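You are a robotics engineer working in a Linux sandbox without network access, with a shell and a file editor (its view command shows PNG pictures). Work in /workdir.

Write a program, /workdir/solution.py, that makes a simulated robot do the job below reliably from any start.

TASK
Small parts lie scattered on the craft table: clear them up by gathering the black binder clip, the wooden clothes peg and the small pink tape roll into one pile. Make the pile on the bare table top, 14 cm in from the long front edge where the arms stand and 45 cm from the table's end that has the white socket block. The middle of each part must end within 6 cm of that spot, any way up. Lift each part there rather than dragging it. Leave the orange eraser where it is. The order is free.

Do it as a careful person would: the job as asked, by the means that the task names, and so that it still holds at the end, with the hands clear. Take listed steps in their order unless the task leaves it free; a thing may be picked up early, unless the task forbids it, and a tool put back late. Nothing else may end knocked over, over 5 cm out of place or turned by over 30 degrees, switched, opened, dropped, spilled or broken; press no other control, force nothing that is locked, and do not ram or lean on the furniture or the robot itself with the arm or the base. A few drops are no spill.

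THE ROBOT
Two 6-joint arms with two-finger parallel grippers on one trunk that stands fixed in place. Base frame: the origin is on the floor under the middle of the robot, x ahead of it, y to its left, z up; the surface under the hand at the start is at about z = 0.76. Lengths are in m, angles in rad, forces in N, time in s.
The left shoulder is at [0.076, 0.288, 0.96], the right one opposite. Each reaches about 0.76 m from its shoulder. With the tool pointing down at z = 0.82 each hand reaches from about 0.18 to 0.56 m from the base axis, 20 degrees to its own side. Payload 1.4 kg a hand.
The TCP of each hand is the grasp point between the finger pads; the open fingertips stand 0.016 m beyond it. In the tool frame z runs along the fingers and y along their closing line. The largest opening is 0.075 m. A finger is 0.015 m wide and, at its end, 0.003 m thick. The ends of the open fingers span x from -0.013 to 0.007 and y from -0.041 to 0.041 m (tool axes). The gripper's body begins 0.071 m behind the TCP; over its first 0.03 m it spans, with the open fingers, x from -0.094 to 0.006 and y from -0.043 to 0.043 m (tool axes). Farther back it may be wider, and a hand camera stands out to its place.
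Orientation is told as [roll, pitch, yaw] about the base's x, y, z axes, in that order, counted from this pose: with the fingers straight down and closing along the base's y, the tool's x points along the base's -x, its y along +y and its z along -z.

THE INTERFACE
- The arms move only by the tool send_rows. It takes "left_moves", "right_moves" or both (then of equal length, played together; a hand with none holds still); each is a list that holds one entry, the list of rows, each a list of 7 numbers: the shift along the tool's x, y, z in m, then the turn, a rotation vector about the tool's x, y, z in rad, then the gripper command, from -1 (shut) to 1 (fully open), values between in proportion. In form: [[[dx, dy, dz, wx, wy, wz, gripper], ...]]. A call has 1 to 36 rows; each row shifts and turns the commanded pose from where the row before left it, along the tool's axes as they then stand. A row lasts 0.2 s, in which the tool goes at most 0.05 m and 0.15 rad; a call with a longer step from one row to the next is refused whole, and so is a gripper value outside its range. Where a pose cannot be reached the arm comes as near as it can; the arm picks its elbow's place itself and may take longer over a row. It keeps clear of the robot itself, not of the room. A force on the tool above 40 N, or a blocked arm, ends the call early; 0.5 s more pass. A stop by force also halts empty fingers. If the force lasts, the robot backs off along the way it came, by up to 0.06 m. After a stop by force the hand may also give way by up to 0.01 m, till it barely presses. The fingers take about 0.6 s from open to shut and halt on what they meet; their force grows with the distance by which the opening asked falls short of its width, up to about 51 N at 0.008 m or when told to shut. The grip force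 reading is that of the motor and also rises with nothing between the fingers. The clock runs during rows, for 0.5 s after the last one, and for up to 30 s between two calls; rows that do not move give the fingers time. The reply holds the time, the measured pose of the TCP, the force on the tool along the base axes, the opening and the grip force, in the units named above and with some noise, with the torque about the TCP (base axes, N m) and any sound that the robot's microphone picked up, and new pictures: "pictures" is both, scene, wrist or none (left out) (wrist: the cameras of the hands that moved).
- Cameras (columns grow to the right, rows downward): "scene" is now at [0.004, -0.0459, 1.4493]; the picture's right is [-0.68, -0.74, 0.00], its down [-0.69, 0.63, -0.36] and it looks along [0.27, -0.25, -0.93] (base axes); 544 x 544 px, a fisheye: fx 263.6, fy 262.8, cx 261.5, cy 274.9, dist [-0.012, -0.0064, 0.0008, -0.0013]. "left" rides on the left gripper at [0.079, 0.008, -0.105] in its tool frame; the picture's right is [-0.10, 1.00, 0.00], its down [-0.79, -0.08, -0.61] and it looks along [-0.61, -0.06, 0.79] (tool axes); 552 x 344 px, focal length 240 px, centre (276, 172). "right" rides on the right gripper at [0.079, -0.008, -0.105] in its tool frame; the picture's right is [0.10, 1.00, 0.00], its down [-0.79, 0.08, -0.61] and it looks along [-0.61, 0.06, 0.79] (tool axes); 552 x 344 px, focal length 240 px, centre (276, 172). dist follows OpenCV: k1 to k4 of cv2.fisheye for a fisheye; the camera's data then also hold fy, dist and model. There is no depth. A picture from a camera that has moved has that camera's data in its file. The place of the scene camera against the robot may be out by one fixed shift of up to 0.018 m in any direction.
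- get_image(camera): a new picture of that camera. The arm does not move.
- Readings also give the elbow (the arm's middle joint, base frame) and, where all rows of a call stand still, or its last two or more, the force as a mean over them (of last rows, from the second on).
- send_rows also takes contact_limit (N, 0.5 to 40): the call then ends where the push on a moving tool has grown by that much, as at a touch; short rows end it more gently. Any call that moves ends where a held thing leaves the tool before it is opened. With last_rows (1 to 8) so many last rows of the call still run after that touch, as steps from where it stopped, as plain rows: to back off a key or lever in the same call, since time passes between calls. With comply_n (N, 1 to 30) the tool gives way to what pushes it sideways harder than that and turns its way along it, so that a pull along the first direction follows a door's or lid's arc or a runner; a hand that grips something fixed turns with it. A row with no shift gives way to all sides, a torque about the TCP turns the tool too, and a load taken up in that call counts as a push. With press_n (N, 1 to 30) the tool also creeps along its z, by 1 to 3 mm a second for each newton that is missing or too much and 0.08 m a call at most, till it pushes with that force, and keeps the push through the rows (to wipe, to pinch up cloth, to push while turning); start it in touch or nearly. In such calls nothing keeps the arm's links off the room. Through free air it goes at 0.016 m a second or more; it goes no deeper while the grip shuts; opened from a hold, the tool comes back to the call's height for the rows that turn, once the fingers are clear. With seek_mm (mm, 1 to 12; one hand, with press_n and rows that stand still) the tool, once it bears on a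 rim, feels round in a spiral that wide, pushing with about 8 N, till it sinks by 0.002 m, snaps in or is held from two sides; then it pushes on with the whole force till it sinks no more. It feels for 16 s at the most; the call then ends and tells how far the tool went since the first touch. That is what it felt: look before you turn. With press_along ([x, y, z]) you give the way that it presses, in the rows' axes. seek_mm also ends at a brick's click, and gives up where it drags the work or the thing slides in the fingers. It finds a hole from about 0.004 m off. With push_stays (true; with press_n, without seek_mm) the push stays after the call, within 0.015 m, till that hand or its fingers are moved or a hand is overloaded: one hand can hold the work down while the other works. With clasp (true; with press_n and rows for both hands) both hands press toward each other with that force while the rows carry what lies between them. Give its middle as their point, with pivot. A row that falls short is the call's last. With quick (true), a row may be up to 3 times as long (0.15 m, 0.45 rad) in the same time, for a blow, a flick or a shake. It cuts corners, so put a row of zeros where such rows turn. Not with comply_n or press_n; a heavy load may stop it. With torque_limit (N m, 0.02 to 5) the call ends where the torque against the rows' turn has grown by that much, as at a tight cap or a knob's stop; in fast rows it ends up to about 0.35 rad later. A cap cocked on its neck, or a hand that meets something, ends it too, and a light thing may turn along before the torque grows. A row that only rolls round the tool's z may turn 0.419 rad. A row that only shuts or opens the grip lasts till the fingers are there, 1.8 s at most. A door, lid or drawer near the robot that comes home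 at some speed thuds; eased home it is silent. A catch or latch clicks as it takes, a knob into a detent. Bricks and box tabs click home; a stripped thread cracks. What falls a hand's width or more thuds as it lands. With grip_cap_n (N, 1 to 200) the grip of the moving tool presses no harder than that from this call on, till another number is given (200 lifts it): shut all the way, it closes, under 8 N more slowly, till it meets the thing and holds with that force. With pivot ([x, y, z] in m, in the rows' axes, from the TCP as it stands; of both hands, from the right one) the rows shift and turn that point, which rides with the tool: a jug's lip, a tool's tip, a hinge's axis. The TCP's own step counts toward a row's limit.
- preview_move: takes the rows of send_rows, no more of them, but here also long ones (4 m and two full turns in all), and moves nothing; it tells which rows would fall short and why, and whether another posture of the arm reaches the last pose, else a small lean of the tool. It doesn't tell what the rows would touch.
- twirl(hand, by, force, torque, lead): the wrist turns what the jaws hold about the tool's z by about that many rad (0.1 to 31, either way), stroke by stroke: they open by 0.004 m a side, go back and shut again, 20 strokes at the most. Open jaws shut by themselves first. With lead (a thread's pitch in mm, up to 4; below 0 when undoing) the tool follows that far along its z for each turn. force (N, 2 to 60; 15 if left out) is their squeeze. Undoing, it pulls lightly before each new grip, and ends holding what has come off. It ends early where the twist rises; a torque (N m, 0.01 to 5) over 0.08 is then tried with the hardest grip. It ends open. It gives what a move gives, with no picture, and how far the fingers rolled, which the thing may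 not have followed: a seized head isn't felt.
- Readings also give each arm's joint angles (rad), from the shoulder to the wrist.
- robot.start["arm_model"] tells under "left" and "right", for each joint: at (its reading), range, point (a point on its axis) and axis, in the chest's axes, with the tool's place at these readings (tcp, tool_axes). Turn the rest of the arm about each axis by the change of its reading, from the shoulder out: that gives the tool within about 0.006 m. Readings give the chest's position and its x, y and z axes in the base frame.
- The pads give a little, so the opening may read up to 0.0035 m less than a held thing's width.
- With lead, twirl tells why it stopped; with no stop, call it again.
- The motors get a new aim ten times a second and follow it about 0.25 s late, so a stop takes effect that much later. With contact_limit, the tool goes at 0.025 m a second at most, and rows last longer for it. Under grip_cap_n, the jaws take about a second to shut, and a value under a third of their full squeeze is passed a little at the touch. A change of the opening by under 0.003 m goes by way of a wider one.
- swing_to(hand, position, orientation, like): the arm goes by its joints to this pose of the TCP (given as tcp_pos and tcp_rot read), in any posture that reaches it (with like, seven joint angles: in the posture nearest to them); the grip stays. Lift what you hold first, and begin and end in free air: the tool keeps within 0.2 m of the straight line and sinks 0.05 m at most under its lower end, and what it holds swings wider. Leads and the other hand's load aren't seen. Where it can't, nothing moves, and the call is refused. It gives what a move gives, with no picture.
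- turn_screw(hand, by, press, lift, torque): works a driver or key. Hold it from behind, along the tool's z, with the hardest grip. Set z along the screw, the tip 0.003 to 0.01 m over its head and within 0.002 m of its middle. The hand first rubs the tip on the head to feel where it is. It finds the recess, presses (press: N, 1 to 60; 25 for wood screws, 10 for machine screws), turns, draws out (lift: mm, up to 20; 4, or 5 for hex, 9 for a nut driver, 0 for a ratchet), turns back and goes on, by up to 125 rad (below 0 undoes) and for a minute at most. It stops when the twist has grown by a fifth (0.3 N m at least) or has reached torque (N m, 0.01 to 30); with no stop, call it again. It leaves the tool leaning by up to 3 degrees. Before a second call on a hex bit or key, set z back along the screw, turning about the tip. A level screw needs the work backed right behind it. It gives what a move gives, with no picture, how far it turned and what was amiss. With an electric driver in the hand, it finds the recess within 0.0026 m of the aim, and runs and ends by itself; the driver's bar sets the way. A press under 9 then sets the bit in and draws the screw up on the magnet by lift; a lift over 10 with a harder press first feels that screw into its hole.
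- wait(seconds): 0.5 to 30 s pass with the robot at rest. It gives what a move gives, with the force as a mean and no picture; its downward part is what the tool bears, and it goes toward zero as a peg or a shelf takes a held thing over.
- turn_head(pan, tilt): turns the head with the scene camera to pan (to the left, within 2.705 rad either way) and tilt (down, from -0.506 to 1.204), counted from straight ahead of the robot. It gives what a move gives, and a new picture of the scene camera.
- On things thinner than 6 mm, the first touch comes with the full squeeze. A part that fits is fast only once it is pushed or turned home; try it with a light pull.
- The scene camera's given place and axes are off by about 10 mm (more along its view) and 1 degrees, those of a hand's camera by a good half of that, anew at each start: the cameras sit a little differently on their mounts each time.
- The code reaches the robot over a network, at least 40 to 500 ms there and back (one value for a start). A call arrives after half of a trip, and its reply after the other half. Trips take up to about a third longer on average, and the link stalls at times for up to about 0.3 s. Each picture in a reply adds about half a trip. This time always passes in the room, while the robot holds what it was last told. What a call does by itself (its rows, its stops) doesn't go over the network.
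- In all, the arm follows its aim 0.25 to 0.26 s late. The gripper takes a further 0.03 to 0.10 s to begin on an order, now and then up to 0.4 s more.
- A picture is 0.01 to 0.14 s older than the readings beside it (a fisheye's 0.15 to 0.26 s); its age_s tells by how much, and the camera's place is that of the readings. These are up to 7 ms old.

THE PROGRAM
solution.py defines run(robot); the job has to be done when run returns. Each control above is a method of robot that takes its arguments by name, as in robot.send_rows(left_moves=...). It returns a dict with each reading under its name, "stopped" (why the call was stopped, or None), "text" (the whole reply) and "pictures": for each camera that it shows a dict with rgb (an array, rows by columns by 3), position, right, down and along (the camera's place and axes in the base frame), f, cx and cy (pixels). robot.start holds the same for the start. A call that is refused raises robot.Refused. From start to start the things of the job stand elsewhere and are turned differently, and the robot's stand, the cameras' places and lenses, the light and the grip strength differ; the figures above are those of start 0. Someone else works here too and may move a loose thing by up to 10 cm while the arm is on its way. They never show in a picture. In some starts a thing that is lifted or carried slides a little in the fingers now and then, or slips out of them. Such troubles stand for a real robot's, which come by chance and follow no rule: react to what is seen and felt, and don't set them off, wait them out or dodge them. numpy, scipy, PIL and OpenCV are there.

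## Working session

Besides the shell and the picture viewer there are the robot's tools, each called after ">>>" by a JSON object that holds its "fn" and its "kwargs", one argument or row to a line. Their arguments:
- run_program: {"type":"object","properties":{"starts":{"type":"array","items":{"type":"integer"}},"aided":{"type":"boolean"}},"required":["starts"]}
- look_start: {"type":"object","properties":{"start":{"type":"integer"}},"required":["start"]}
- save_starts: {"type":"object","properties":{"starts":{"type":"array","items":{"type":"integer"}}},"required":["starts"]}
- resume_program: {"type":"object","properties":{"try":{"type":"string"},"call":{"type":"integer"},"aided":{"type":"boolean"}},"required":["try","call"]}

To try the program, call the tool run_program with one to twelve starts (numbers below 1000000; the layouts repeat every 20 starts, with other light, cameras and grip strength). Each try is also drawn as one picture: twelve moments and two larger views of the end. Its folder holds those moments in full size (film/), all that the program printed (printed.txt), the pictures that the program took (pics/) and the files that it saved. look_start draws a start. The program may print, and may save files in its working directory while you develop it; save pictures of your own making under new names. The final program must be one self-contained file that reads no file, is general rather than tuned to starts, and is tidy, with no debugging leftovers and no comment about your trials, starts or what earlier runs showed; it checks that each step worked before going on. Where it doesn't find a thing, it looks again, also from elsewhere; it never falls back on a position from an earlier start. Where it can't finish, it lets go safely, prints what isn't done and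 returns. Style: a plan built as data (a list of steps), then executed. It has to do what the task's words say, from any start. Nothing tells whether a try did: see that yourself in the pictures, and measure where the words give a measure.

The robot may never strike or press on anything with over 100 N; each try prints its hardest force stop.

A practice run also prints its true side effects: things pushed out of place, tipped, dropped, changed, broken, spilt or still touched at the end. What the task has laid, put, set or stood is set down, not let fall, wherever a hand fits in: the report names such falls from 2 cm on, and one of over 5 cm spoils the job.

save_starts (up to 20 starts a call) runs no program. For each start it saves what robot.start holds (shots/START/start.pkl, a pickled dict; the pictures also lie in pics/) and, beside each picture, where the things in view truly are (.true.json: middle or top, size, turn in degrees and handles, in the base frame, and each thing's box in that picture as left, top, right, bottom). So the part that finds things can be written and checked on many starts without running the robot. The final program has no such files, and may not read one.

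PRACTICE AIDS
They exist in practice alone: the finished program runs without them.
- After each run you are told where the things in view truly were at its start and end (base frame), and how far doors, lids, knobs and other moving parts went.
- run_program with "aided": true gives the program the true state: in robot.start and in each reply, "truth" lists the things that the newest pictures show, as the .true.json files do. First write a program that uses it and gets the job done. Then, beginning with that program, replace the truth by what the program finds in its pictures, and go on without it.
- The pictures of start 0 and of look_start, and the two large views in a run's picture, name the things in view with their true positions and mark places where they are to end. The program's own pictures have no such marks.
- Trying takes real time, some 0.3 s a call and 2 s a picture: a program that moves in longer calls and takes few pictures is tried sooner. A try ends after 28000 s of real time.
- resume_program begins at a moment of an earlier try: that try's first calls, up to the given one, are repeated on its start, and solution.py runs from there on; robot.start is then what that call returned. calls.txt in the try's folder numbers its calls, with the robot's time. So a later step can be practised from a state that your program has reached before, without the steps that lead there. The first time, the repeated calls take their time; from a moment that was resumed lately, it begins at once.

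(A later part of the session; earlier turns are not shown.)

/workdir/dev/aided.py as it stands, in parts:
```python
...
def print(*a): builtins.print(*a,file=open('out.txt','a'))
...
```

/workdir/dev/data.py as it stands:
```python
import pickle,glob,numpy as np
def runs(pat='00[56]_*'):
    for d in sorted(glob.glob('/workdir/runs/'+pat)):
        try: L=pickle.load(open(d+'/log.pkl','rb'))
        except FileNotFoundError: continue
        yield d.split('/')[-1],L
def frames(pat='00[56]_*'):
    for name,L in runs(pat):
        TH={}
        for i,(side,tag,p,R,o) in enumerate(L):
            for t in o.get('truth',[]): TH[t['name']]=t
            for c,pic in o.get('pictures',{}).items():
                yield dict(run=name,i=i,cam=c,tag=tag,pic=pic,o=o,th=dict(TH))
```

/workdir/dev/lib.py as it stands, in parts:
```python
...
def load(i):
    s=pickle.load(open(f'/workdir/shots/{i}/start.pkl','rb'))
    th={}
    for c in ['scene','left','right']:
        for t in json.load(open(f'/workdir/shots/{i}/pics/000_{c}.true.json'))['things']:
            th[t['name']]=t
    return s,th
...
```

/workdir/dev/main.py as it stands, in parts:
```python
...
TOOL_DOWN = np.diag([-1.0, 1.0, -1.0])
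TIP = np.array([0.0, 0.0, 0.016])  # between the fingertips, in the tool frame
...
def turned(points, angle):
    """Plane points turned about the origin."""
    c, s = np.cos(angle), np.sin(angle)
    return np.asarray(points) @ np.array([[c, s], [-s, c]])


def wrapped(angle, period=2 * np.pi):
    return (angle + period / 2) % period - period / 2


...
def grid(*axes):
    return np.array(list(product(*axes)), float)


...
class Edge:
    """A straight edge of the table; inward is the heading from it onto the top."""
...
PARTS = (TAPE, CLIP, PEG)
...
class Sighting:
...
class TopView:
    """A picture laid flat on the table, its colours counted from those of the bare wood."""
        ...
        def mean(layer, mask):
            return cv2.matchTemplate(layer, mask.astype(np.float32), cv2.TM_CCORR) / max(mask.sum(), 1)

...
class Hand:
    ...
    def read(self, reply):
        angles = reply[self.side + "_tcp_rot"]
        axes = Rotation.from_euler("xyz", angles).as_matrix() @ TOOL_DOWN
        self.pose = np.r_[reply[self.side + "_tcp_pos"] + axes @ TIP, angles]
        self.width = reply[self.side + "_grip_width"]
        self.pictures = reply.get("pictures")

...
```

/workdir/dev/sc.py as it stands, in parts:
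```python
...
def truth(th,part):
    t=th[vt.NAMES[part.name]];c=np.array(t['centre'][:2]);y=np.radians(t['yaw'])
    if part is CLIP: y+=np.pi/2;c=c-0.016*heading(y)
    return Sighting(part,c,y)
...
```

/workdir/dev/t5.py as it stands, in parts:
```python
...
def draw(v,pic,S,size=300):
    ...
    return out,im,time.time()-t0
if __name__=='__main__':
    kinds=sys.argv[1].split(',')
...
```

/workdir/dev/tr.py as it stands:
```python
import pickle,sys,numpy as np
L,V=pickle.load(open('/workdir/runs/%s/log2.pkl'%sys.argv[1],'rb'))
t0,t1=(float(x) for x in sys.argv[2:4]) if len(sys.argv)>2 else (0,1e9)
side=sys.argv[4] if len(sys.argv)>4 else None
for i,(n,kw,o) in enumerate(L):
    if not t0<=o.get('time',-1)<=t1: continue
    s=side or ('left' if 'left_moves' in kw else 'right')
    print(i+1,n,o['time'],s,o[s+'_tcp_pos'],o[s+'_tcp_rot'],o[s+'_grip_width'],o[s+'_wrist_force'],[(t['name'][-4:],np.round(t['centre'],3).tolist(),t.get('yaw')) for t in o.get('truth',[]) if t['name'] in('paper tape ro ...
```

```bash
cd /workdir; python dev/tr.py 008_start27 50 72 | cut -c1-170; python dev/tr.py 008_start27 86 116 | cut -c1-170; cat > dev/vw.py <<'E'
import sys,pickle
from main import *
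import vt
from t5d import draw
def rebuild(r):
    v=TopView(r['pic'],r['centre'],r['reach'],r['cell'],r['level'],[Edge(*e) for e in r['edges']]);return v
def panel(r,label,size=344):
    v=rebuild(r);P={p.name:p for p in PARTS}
    im=draw(v,r['pic'],[(Sighting(P[n],*f),(0,255,0)) for n,f in r['found'] if f],size)[:,:size]
    raw=cv2.resize(r['pic']['rgb'],(552,344));a=np.zeros((344,size,3),np.uint8);a[:im.shape[0],:im.shape[1]]=im
    a=np.hstack([raw,a]).copy();cv2.putText(a,label,(3,14),0,0.5,(255,0,0),1);return a
if __name__=='__main__':
    A=[]
    for arg in sys.argv[1:]:
        run,ts=arg.split(':');V=pickle.load(open('/workdir/runs/%s/log2.pkl'%run,'rb'))[1]
        for t in ts.split(','):
            r=min(V,key=lambda r:abs(r['t']-float(t)));A.append(panel(r,'%s %.1f %s'%(run,r['t'],[round(f[2],2) for n,f in r['found'] if f])))
    vt.grid(A,2)
E
cd dev; (echo "from main import *"; sed -n '/^def draw/,/^class J/p' t5.py | head -n -1) > t5d.py; python vw.py 008_start27:52.5,61.7,96.9,104.5 008_start21:76,168.3
```

```text
25 send_rows 51.4 right [0.5443, -0.1184, 0.8078] [0.0, -0.705, 0.363] 0.0751 [-4.1, -1.4, 2.6] [('roll', [0.563, -0.111, 0.767], -8.0), ('clip', [0.472, -0.181, 0.768], 
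26 send_rows 52.5 right [0.5444, -0.1189, 0.8079] [0.0, -0.705, 0.363] 0.0751 [0.5, 1.1, 1.3] [('roll', [0.563, -0.111, 0.767], -8.0), ('clip', [0.472, -0.181, 0.768], -1
27 send_rows 53.9 right [0.5457, -0.1227, 0.8071] [0.002, -0.705, 0.356] 0.0751 [0.0, 1.0, 2.3] [('roll', [0.563, -0.111, 0.767], -8.0), ('clip', [0.472, -0.181, 0.768], 
28 send_rows 55.9 right [0.5469, -0.1234, 0.7723] [0.0, -0.707, 0.354] 0.0751 [-0.1, 0.7, 1.1] [('roll', [0.563, -0.111, 0.767], -8.0), ('clip', [0.472, -0.181, 0.768], -
29 send_rows 57.0 right [0.5463, -0.1236, 0.7659] [0.0, -0.703, 0.354] 0.0751 [-2.1, 0.6, 2.4] [('roll', [0.563, -0.111, 0.767], -8.0), ('clip', [0.472, -0.181, 0.768], -
30 send_rows 58.2 right [0.5471, -0.1231, 0.7625] [0.0, -0.707, 0.354] 0.0751 [-0.4, 0.8, 2.4] [('roll', [0.563, -0.111, 0.767], -8.0), ('clip', [0.472, -0.181, 0.768], -
31 send_rows 59.4 right [0.5471, -0.1225, 0.7622] [0.002, -0.709, 0.354] 0.075 [-3.0, -1.8, 4.5] [('roll', [0.563, -0.111, 0.767], -8.0), ('clip', [0.472, -0.181, 0.768],
32 send_rows 60.6 right [0.547, -0.1226, 0.7624] [0.002, -0.709, 0.354] 0.0751 [1.2, 1.2, -0.1] [('roll', [0.563, -0.111, 0.767], -8.0), ('clip', [0.472, -0.181, 0.768], 
33 send_rows 61.7 right [0.547, -0.1226, 0.7624] [0.002, -0.709, 0.354] 0.0751 [1.1, 0.2, -0.3] [('roll', [0.563, -0.111, 0.767], -8.0), ('clip', [0.472, -0.181, 0.768], 
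34 send_rows 67.5 right [0.5453, -0.1224, 0.7614] [0.003, -0.704, 0.355] 0.0002 [1.6, 1.3, 0.0] [('roll', [0.578, -0.105, 0.767], 21.0), ('clip', [0.472, -0.181, 0.768], 
35 send_rows 69.1 right [0.5498, -0.1345, 0.7628] [-0.042, -0.705, 0.352] 0.0549 [-0.4, -2.1, 1.5] [('roll', [0.578, -0.105, 0.767], 21.0), ('clip', [0.472, -0.181, 0.768
36 send_rows 70.8 right [0.5413, -0.1288, 0.8118] [-0.016, -0.683, 0.36] 0.0551 [0.9, -0.9, -3.0] [('roll', [0.578, -0.105, 0.767], 21.0), ('clip', [0.472, -0.181, 0.768]
44 send_rows 86.6 right [0.5723, -0.1082, 0.8105] [-0.004, -0.705, 0.365] 0.0729 [-0.1, 0.1, 1.6] [('roll', [0.578, -0.105, 0.767], 21.0), ('clip', [0.472, -0.181, 0.768]
45 send_rows 87.9 right [0.5729, -0.1102, 0.8096] [-0.003, -0.703, 0.362] 0.0729 [-1.5, -0.3, 1.6] [('roll', [0.578, -0.105, 0.767], 21.0), ('clip', [0.472, -0.181, 0.768
46 send_rows 89.9 right [0.5745, -0.1104, 0.7746] [0.0, -0.707, 0.36] 0.0729 [0.2, 0.4, 1.3] [('roll', [0.578, -0.105, 0.767], 21.0), ('clip', [0.472, -0.181, 0.768], -12
47 send_rows 91.1 right [0.5746, -0.1104, 0.7698] [0.0, -0.707, 0.358] 0.0729 [0.1, 0.0, 2.3] [('roll', [0.578, -0.105, 0.767], 21.0), ('clip', [0.472, -0.181, 0.768], -1
48 send_rows 92.2 right [0.575, -0.1104, 0.7644] [0.0, -0.707, 0.358] 0.0729 [-0.6, -0.1, 3.3] [('roll', [0.578, -0.105, 0.767], 21.0), ('clip', [0.472, -0.181, 0.768], -
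49 send_rows 93.4 right [0.5752, -0.1102, 0.7624] [0.0, -0.707, 0.358] 0.0729 [-1.2, -0.5, 3.9] [('roll', [0.578, -0.105, 0.767], 21.0), ('clip', [0.472, -0.181, 0.768], 
50 send_rows 94.6 right [0.5753, -0.1101, 0.7622] [0.002, -0.709, 0.358] 0.0729 [-4.0, -1.6, 6.7] [('roll', [0.578, -0.105, 0.767], 21.0), ('clip', [0.472, -0.181, 0.768]
51 send_rows 95.8 right [0.5753, -0.1102, 0.7625] [0.002, -0.709, 0.358] 0.0729 [0.3, 0.9, 0.2] [('roll', [0.578, -0.105, 0.767], 21.0), ('clip', [0.472, -0.181, 0.768], 
52 send_rows 96.9 right [0.5753, -0.1102, 0.7625] [0.002, -0.709, 0.358] 0.0735 [-0.6, 0.6, -0.7] [('roll', [0.578, -0.105, 0.767], 21.0), ('clip', [0.472, -0.181, 0.768]
53 send_rows 98.5 right [0.5703, -0.1119, 0.7678] [0.002, -0.686, 0.357] 0.0729 [0.8, 0.7, -2.9] [('roll', [0.578, -0.105, 0.767], 21.0), ('clip', [0.472, -0.181, 0.768],
54 send_rows 99.7 right [0.5643, -0.1151, 0.7706] [0.002, -0.685, 0.356] 0.0729 [4.2, 2.5, -2.1] [('roll', [0.578, -0.105, 0.767], 21.0), ('clip', [0.472, -0.181, 0.768],
55 send_rows 101.0 right [0.5679, -0.1153, 0.7717] [0.002, -0.702, 0.354] 0.0729 [-2.1, -0.2, 1.2] [('roll', [0.578, -0.105, 0.767], 21.0), ('clip', [0.472, -0.181, 0.768
56 send_rows 102.2 right [0.5696, -0.1146, 0.7704] [0.002, -0.709, 0.355] 0.0729 [0.0, -0.2, 1.2] [('roll', [0.578, -0.105, 0.767], 21.0), ('clip', [0.472, -0.181, 0.768]
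57 send_rows 103.4 right [0.5674, -0.1156, 0.7692] [0.002, -0.698, 0.355] 0.0729 [1.7, 0.9, -1.5] [('roll', [0.578, -0.105, 0.767], 21.0), ('clip', [0.472, -0.181, 0.768]
58 send_rows 104.5 right [0.5673, -0.1156, 0.7691] [0.002, -0.698, 0.355] 0.0729 [2.1, 2.3, -1.0] [('roll', [0.578, -0.105, 0.767], 21.0), ('clip', [0.472, -0.181, 0.768]
59 send_rows 106.1 right [0.5639, -0.1171, 0.7758] [0.002, -0.682, 0.354] 0.0729 [1.0, 0.9, -2.3] [('roll', [0.578, -0.105, 0.767], 21.0), ('clip', [0.472, -0.181, 0.768]
60 send_rows 107.4 right [0.551, -0.1241, 0.7784] [0.002, -0.681, 0.352] 0.0729 [4.1, 1.7, -2.3] [('roll', [0.578, -0.105, 0.767], 21.0), ('clip', [0.472, -0.181, 0.768],
61 send_rows 109.0 right [0.5558, -0.1225, 0.7739] [0.002, -0.709, 0.353] 0.0729 [-0.9, 1.6, 2.6] [('roll', [0.578, -0.105, 0.767], 21.0), ('clip', [0.472, -0.181, 0.768]
62 send_rows 110.2 right [0.5551, -0.1233, 0.7687] [0.002, -0.707, 0.352] 0.0729 [-1.6, 0.1, 3.5] [('roll', [0.578, -0.105, 0.767], 21.0), ('clip', [0.472, -0.181, 0.768]
63 send_rows 111.4 right [0.5549, -0.1235, 0.7638] [0.002, -0.707, 0.352] 0.0729 [0.5, 0.3, 1.3] [('roll', [0.578, -0.105, 0.767], 21.0), ('clip', [0.472, -0.181, 0.768],
64 send_rows 112.5 right [0.5547, -0.1233, 0.7623] [0.002, -0.709, 0.353] 0.0729 [-1.5, -0.7, 3.7] [('roll', [0.578, -0.105, 0.767], 21.0), ('clip', [0.472, -0.181, 0.768
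65 send_rows 113.7 right [0.5547, -0.1234, 0.7625] [0.002, -0.709, 0.353] 0.0733 [2.1, 0.5, -0.6] [('roll', [0.578, -0.105, 0.767], 21.0), ('clip', [0.472, -0.181, 0.768]
66 send_rows 114.9 right [0.5547, -0.1234, 0.7625] [0.002, -0.709, 0.353] 0.0733 [0.9, 0.6, -2.0] [('roll', [0.578, -0.105, 0.767], 21.0), ('clip', [0.472, -0.181, 0.768]
```

View /workdir/pics/a.png

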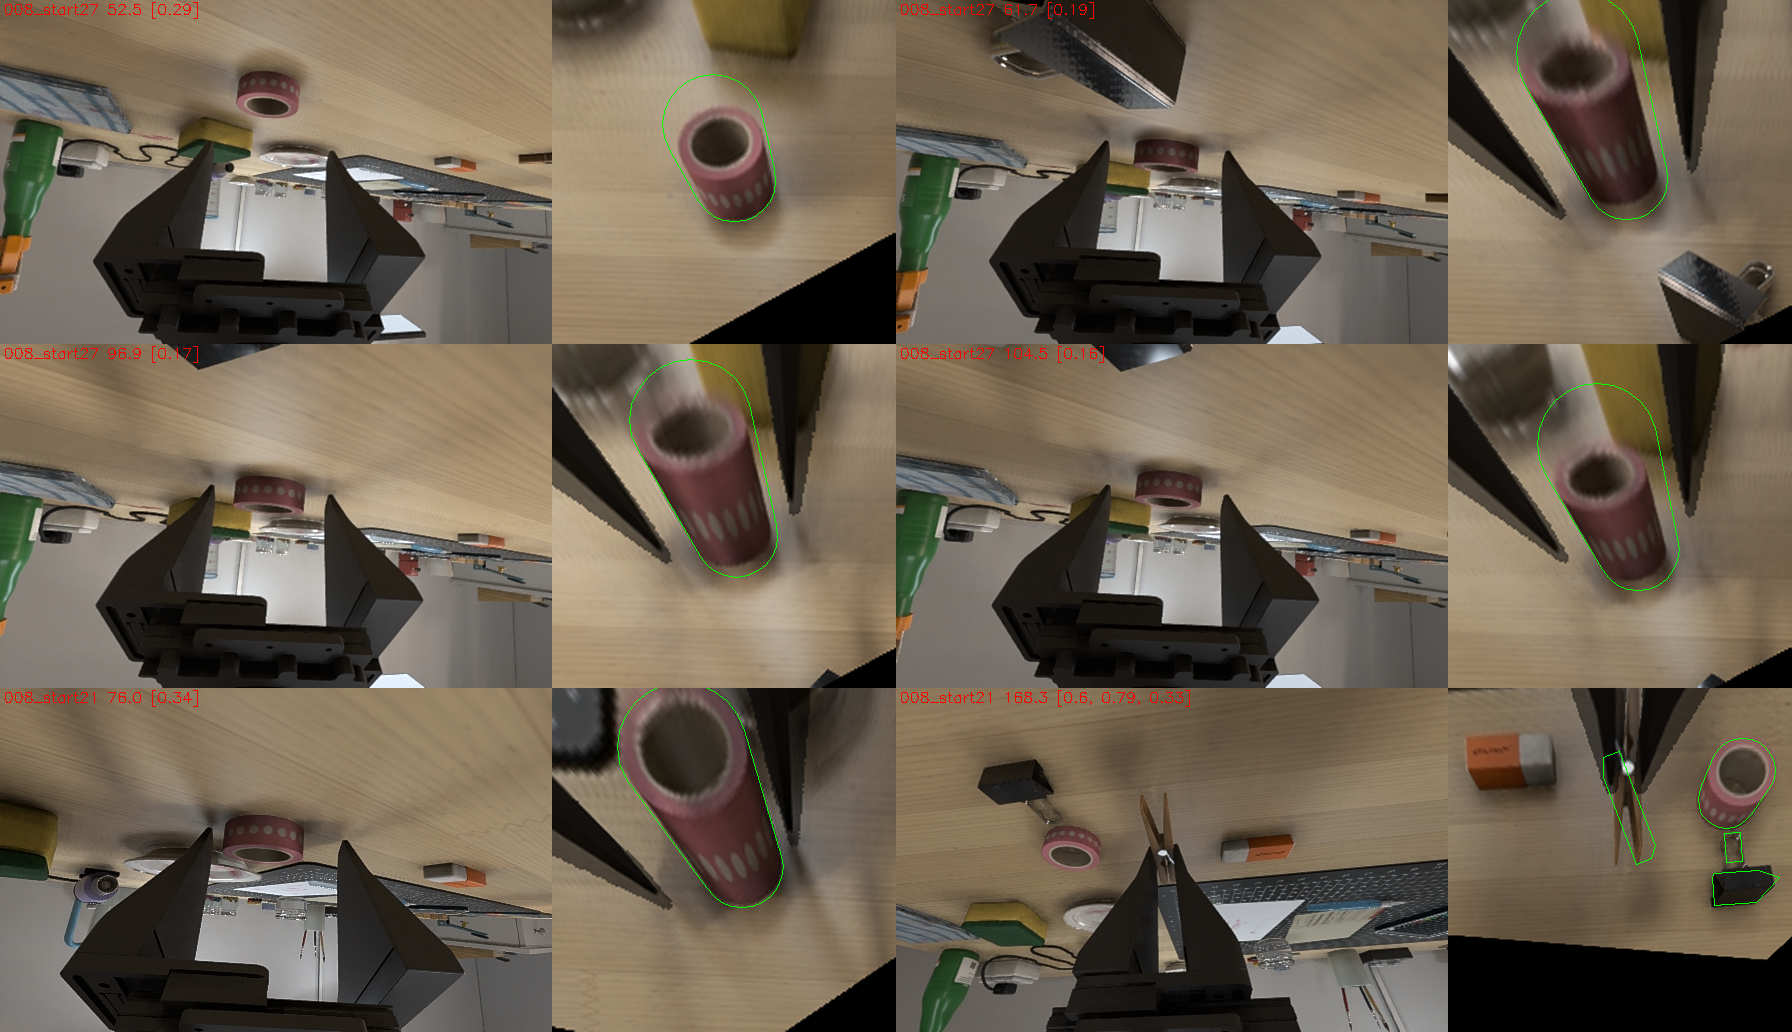

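```bash
cd /workdir/dev; cat > an1.py <<'E'
import sys,glob,pickle,re
from main import *
from sc import truth
np.set_printoptions(precision=1,suppress=True,linewidth=200)
P={p.name:p for p in PARTS}
def pose(o,s):
    a=o[s+'_tcp_rot'];R=Rotation.from_euler('xyz',a).as_matrix()@TOOL_DOWN
    return np.r_[o[s+'_tcp_pos']+R@TIP,a]
T=[];S=[]
for d in sorted(sum((glob.glob('/workdir/runs/'+p) for p in sys.argv[1:]),[])):
    L,V=pickle.load(open(d+'/log2.pkl','rb'));txt=open(d+'/out.txt').read();run=d[14:]
    tt={float(x) for x in re.findall(r'([\d.]+) +touch_down -> True',txt)}
    for i,(n,kw,o) in enumerate(L):
        if n=='send_rows' and round(o['time'],1) in tt:
            s='left' if 'left_moves' in kw else 'right';p=pose(o,s);sh=np.array([0.076,0.288 if s=='left' else -0.288])
            T.append(dict(run=run,s=s,t=o['time'],p=p,r=np.linalg.norm(p[:2]-sh),F=[L[k][2][s+'_wrist_force'][2] for k in(i-3,i-2,i-1,i)],z=[pose(L[k][2],s)[2] for k in(i-3,i-2,i-1,i)]))
    for r in V:
        if r['pic'].get('model')=='fisheye': continue
        n,kw,o=L[r['call']];s='left' if 'left_moves' in kw else 'right';p=pose(o,s);sh=np.array([0.076,0.288 if s=='left' else -0.288])
        for name,f in r['found']:
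            if not f: continue
            t=truth(r['th'],P[name]);tz=r['th'][{'tape roll':'paper tape roll'}.get(name,name)]['centre'][2]
            if tz>0.772 or np.linalg.norm(t.xy-p[:2])>0.09 or np.linalg.norm(t.xy-f[0])>0.05: continue
            S.append(dict(run=run,s=s,t=r['t'],p=p,r=np.linalg.norm(p[:2]-sh),sh=sh,part=name,cam=r['pic']['position'],level=r['level'],xy=f[0],true=t.xy,score=f[2],dyaw=wrapped(f[1]-t.yaw,P[name].period or 1e-9)))
pickle.dump((T,S),open('an1.pkl','wb'))
for run in sorted({t['run'] for t in T}):
    print(run,' '.join('%s r%.2f l%.0f z%+.0f F%.0f |'%(t['s'][0],t['r'],-np.degrees(t['p'][4]),(t['p'][2]-0.76)*1000,t['F'][2]) for t in T if t['run']==run))
E
python an1.py '008_*'
```

```text
008_start21 r r0.62 l41 z+11 F5 | r r0.61 l41 z+11 F6 | r r0.56 l41 z+12 F5 | r r0.45 l21 z+4 F6 | r r0.50 l20 z+6 F6 | l r0.43 l20 z+2 F6 | l r0.55 l21 z+19 F7 |
008_start22 r r0.52 l26 z+7 F6 | r r0.51 l26 z+6 F6 | r r0.54 l25 z+7 F4 | r r0.41 l16 z+2 F7 | r r0.44 l16 z+4 F5 | r r0.49 l15 z+6 F3 | l r0.27 l5 z+1 F8 | l r0.46 l5 z+5 F3 |
008_start23 r r0.45 l16 z+1 F4 | r r0.50 l15 z+3 F4 | r r0.31 l5 z+0 F6 | r r0.46 l5 z+2 F3 | l r0.37 l10 z+4 F7 | l r0.48 l11 z+6 F5 |
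008_start24 r r0.50 l16 z+3 F4 | r r0.50 l16 z+3 F4 | r r0.48 l16 z+4 F4 | r r0.39 l1 z-1 F4 | r r0.45 l-0 z+0 F6 | l r0.41 l20 z+2 F6 | l r0.52 l20 z+4 F4 |
008_start25 r r0.50 l21 z+3 F4 | r r0.49 l21 z+3 F5 | r r0.51 l21 z+5 F6 | r r0.35 l6 z+0 F5 | r r0.46 l5 z+3 F4 | l r0.34 l10 z+0 F7 | l r0.49 l10 z+4 F4 |
008_start26 r r0.41 l26 z+8 F10 | r r0.40 l26 z+8 F11 | r r0.54 l25 z+10 F5 | r r0.30 l15 z+3 F12 | r r0.30 l15 z+3 F10 | r r0.48 l15 z+7 F5 | l r0.32 l5 z-0 F7 | l r0.45 l5 z+3 F3 | l r0.35 l5 z+2 F7 | l r0.35 l5 z+2 F6 | l r0.43 l5 z+4 F4 |
008_start27 r r0.51 l41 z-10 F4 | r r0.54 l41 z-10 F7 | r r0.53 l40 z-3 F1 | r r0.52 l41 z-10 F4 | r r0.54 l41 z-9 F6 | r r0.54 l41 z-10 F6 | r r0.59 l41 z-3 F2 | r r0.40 l30 z-4 F6 | r r0.53 l31 z-1 F2 | l r0.43 l16 z-2 F5 | l r0.49 l16 z-0 F3 |
008_start28 r r0.43 l21 z-5 F4 | r r0.44 l21 z-5 F5 | r r0.52 l20 z-2 F3 | r r0.34 l10 z-3 F5 | r r0.48 l10 z-0 F5 | l r0.37 l10 z+0 F5 | l r0.47 l11 z+1 F3 |
008_start29 r r0.45 l15 z-2 F4 | r r0.48 l15 z+1 F2 | r r0.38 l1 z+0 F4 | r r0.42 l-0 z+3 F4 | l r0.44 l20 z+2 F4 | l r0.50 l21 z+3 F4 |
008_start30 r r0.46 l21 z+4 F5 | r r0.51 l20 z+6 F6 | r r0.31 l5 z+1 F8 | r r0.45 l5 z+4 F5 | l r0.44 l10 z+4 F5 | l r0.49 l10 z+5 F4 |
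008_start31 r r0.53 l20 z+11 F7 | r r0.52 l20 z+11 F8 | r r0.46 l20 z+14 F9 | r r0.38 l1 z+2 F5 | r r0.37 l1 z+2 F5 | r r0.42 l0 z+5 F4 | l r0.33 l-0 z-2 F5 | l r0.45 l0 z+4 F4 | r r0.40 l0 z+4 F6 | r r0.42 l-0 z+12 F6 |
008_start32 r r0.48 l21 z+1 F5 | r r0.51 l20 z+2 F4 | r r0.37 l6 z-0 F6 | r r0.47 l5 z+5 F6 | l r0.44 l10 z+1 F4 | l r0.48 l10 z+6 F4 |
```

```bash
cd /workdir/dev; cat > an2.py <<'E'
import pickle,numpy as np
np.set_printoptions(precision=1,suppress=True,linewidth=200)
T,S=pickle.load(open('an1.pkl','rb'))
# radial/lateral error of sightings, with the level replaced by a given one
def err(s,level):
    c=s['cam'];xy=c[:2]+(s['xy']-c[:2])*(c[2]-level-0.007)/(c[2]-s['level']-0.007)
    u=s['p'][:2]-s['sh'];u/=np.linalg.norm(u);e=(xy-s['true'])*1000
    return np.array([e@u,u[0]*e[1]-u[1]*e[0]])
for s in S: s['h']=s['p'][2]-0.76
touch=[s for s in S if any(t['run']==s['run'] and 0<s['t']-t['t']<1.4 for t in T)]
print('touch errs',np.mean([err(s,s['p'][2]) for s in touch],0),np.std([err(s,s['p'][2]) for s in touch],0))
for t in touch:
    if t['part']=='tape roll': print(t['run'],'lean %.0f z %.0f r %.2f'%(-np.degrees(t['p'][4]),t['h']*1000,t['r']),err(t,t['p'][2]).round(),round(t['score'],2))
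for name,lo,hi in(('low',0.022,0.045),('hover',0.05,0.09)):
  for mode in('0.76','0.765','used','felt','felt+2','felt+4'):
    D=[]
    for s in S:
        if not lo<s['h']<hi: continue
        m=[t for t in touch if t['run']==s['run'] and t['s']==s['s'] and t['part']==s['part'] and np.linalg.norm(t['true']-s['true'])<0.002 and abs(t['p'][5]-s['p'][5])<0.2]
        if not m: continue
        t=m[-1];lv={'0.76':0.76,'0.765':0.765,'used':s['level'],'felt':t['p'][2],'felt+2':t['p'][2]+.002,'felt+4':t['p'][2]+.004}[mode]
        D.append(err(s,lv)-err(t,t['p'][2]))
    print(name,mode,len(D),np.mean(D,0),np.std(D,0),np.abs(D).max(0))
print('clip yaw flips',[(s['run'],s['t'],round(s['h']*1000),round(s['score'],2)) for s in S if s['part']=='binder clip' and abs(s['dyaw'])>0.5],sum(s['part']=='binder clip' for s in S))
E
python an2.py
```

```text
touch errs [0.2 0.1] [6. 6.]
008_start21 lean 41 z 11 r 0.62 [-4.  9.] 0.48
008_start21 lean 41 z 11 r 0.61 [-4.  6.] 0.34
008_start22 lean 26 z 7 r 0.52 [1. 2.] 0.56
008_start22 lean 26 z 6 r 0.51 [2. 3.] 0.5
008_start23 lean 16 z 1 r 0.45 [-2. -0.] 0.6
008_start24 lean 16 z 3 r 0.50 [2. 5.] 0.53
008_start24 lean 16 z 3 r 0.50 [2. 4.] 0.5
008_start25 lean 21 z 3 r 0.50 [-1. -0.] 0.63
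008_start25 lean 21 z 3 r 0.49 [-1. -0.] 0.65
008_start26 lean 26 z 8 r 0.41 [1. 4.] 0.47
008_start26 lean 26 z 8 r 0.40 [0. 4.] 0.42
008_start27 lean 41 z -10 r 0.51 [-14.  -8.] 0.19
008_start27 lean 41 z -10 r 0.54 [-7. -7.] 0.17
008_start27 lean 40 z -3 r 0.53 [-24. -10.] 0.16
008_start27 lean 41 z -10 r 0.52 [-15.  -8.] 0.2
008_start27 lean 41 z -9 r 0.54 [-10.  -8.] 0.18
008_start27 lean 41 z -10 r 0.54 [-12.  -8.] 0.17
008_start28 lean 21 z -5 r 0.43 [ 0. -8.] 0.44
008_start28 lean 21 z -5 r 0.44 [ 1. -6.] 0.48
008_start29 lean 15 z -2 r 0.45 [-0. -0.] 0.45
008_start30 lean 21 z 4 r 0.46 [-0.  3.] 0.59
008_start31 lean 20 z 11 r 0.53 [ 9. 14.] 0.57
008_start31 lean 20 z 11 r 0.52 [ 8. 14.] 0.52
008_start32 lean 21 z 0 r 0.48 [ 1. -2.] 0.54
low 0.76 40 [2.1 0.1] [5.1 2.8] [17.3  9.1]
low 0.765 40 [-1.4  0.2] [5.3 2.2] [12.6  8. ]
low used 40 [2.1 0.4] [5.7 2.7] [17.3  9.1]
low felt 40 [1.8 0.1] [4.  2.3] [15.5  6.7]
low felt+2 40 [0.5 0.2] [3.6 2. ] [11.8  6.2]
low felt+4 40 [-0.9  0.2] [3.3 2. ] [8.3 5.8]
hover 0.76 61 [ 3.2 -0.4] [6.9 3.9] [26.7  8.8]
hover 0.765 61 [ 0.4 -0.4] [6.9 3.1] [20.8  7.1]
hover used 61 [ 3.5 -0.2] [7.  3.9] [26.7  8.8]
hover felt 61 [ 2.9 -0.4] [4.7 3.6] [13.8  8.3]
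hover felt+2 61 [ 1.7 -0.4] [4.4 3.3] [11.4  7.6]
hover felt+4 61 [ 0.6 -0.4] [4.2 3.1] [9.6 6.9]
clip yaw flips [('008_start28', 173.5, 64, 0.59), ('008_start30', 94.6, 1, 0.61)] 106
```

```bash
cd /workdir/dev; cat > an3.py <<'E'
import sys,glob,pickle,re
from main import *
np.set_printoptions(precision=1,suppress=True,linewidth=200)
def pose(o,s):
    a=o[s+'_tcp_rot'];R=Rotation.from_euler('xyz',a).as_matrix()@TOOL_DOWN
    return np.r_[o[s+'_tcp_pos']+R@TIP,a]
A=[]
for d in sorted(sum((glob.glob('/workdir/runs/'+p) for p in sys.argv[1:]),[])):
    L,V=pickle.load(open(d+'/log2.pkl','rb'))
    for i,(n,kw,o) in enumerate(L):
        if 'grip_cap_n' in kw:
            s='left' if 'left_moves' in kw else 'right';p0,p1,p2=(pose(L[k][2],s) for k in(i-1,i,i+1));sh=np.array([0.076,0.288 if s=='left' else -0.288])
            if p2[2]-p0[2]>0.01: A.append((np.linalg.norm(p0[:2]-sh)*100,(p2[2]-p0[2])*1000,*(turned(p1[:2]-p0[:2],-p0[5])*1000),(p1[2]-p0[2])*1000,L[i-1][2][s+'_wrist_force'][2],o[s+'_grip_width']*1000))
A=np.array(sorted(A));print('r, lift, shift at closing (along, across, z), Fz, w');print(A)
E
python an3.py '008_*'
```

```text
r, lift, shift at closing (along, across, z), Fz, w
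[[27.1 33.5  1.6  2.   0.  -0.3 11.6]
 [30.4 31.7 -0.6 -0.8 -0.1  0.7 31.6]
 [31.2 31.8 -0.2  0.2 -0.   0.4 31.6]
 [31.3 32.9 -0.4 -1.1 -0.   0.  32. ]
 [31.9 31.7 -0.9  2.   0.3  0.1 11.6]
 [32.8 33.  -0.8  1.4 -0.  -0.5 11.5]
 [33.6 31.9 -0.2 -0.1  0.   0.6 31.9]
 [33.9 31.7 -1.8  0.3 -0.   0.9 11.5]
 [35.3 31.5  0.6 -0.4  0.9  0.  31.4]
 [35.4 30.3 -2.2  0.1 -0.   1.2 31.3]
 [36.6 30.2 -0.5 -4.  -0.  -0.7 11.5]
 [36.9 31.  -0.3  0.   0.1  0.8 31.7]
 [37.  29.8 -1.3 -2.3  0.1  0.4 31.7]
 [37.1 31.4 -1.7  2.4 -0.2 -0.7 11.6]
 [37.7 30.2 -2.4  0.1  0.5  0.  31.8]
 [39.1 30.6 -1.4 -0.5 -0.1  0.5 31.2]
 [39.6 28.6 -1.1  0.5 -0.2 -0.1 31.5]
 [40.2 30.  -2.  -0.4 -0.5 -0.5 41.9]
 [40.2 30.6 -2.3 -3.7 -0.6 -1.5 31.8]
 [40.9 30.4 -1.4  2.9 -0.3 -0.6 11.6]
 [40.9 28.  -0.1 -0.5 -0.   0.  32. ]
 [42.7 27.8  1.5  3.2  0.5  0.9 11.5]
 [43.2 30.3 -0.1 -0.1  0.   0.3 11.5]
 [43.6 29.1 -1.6 -3.  -0.1 -0.4 11.4]
 [43.6 30.4 -0.6  0.7 -0.  -0.2 42.6]
 [43.9 28.3  0.1 -1.8 -0.1  1.  11.5]
 [44.  28.9 -2.3 -1.5 -0.4  0.7 11.6]
 [44.5 28.5 -2.9 -0.3 -0.3  0.3 31.8]
 [44.9 28.9 -0.4  0.6 -0.2  0.4 42.8]
 [45.2 27.6 -1.9 -0.9 -0.  -0.3 42.4]
 [45.5 27.2 -3.4 -3.2 -0.6 -0.2 31.7]
 [46.5 27.7 -2.7 -1.2 -0.7 -0.1 42.6]
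 [48.3 25.7 -0.7  0.3 -0.   0.  42.9]
 [49.1 26.9 -3.8 -0.9  0.2  0.3 42.6]
 [49.8 27.2 -4.   0.2  1.  -0.2 41. ]
 [50.6 28.1 -1.  -1.8 -0.2 -0.4 40.8]
 [51.7 24.1  1.9  1.8  2.4  0.6 41.4]
 [53.5 27.3 -0.9  0.7 -0.5 -0.6 40.9]
 [61.  22.  -2.3  0.1 -0.6  0.3 41.7]]
```

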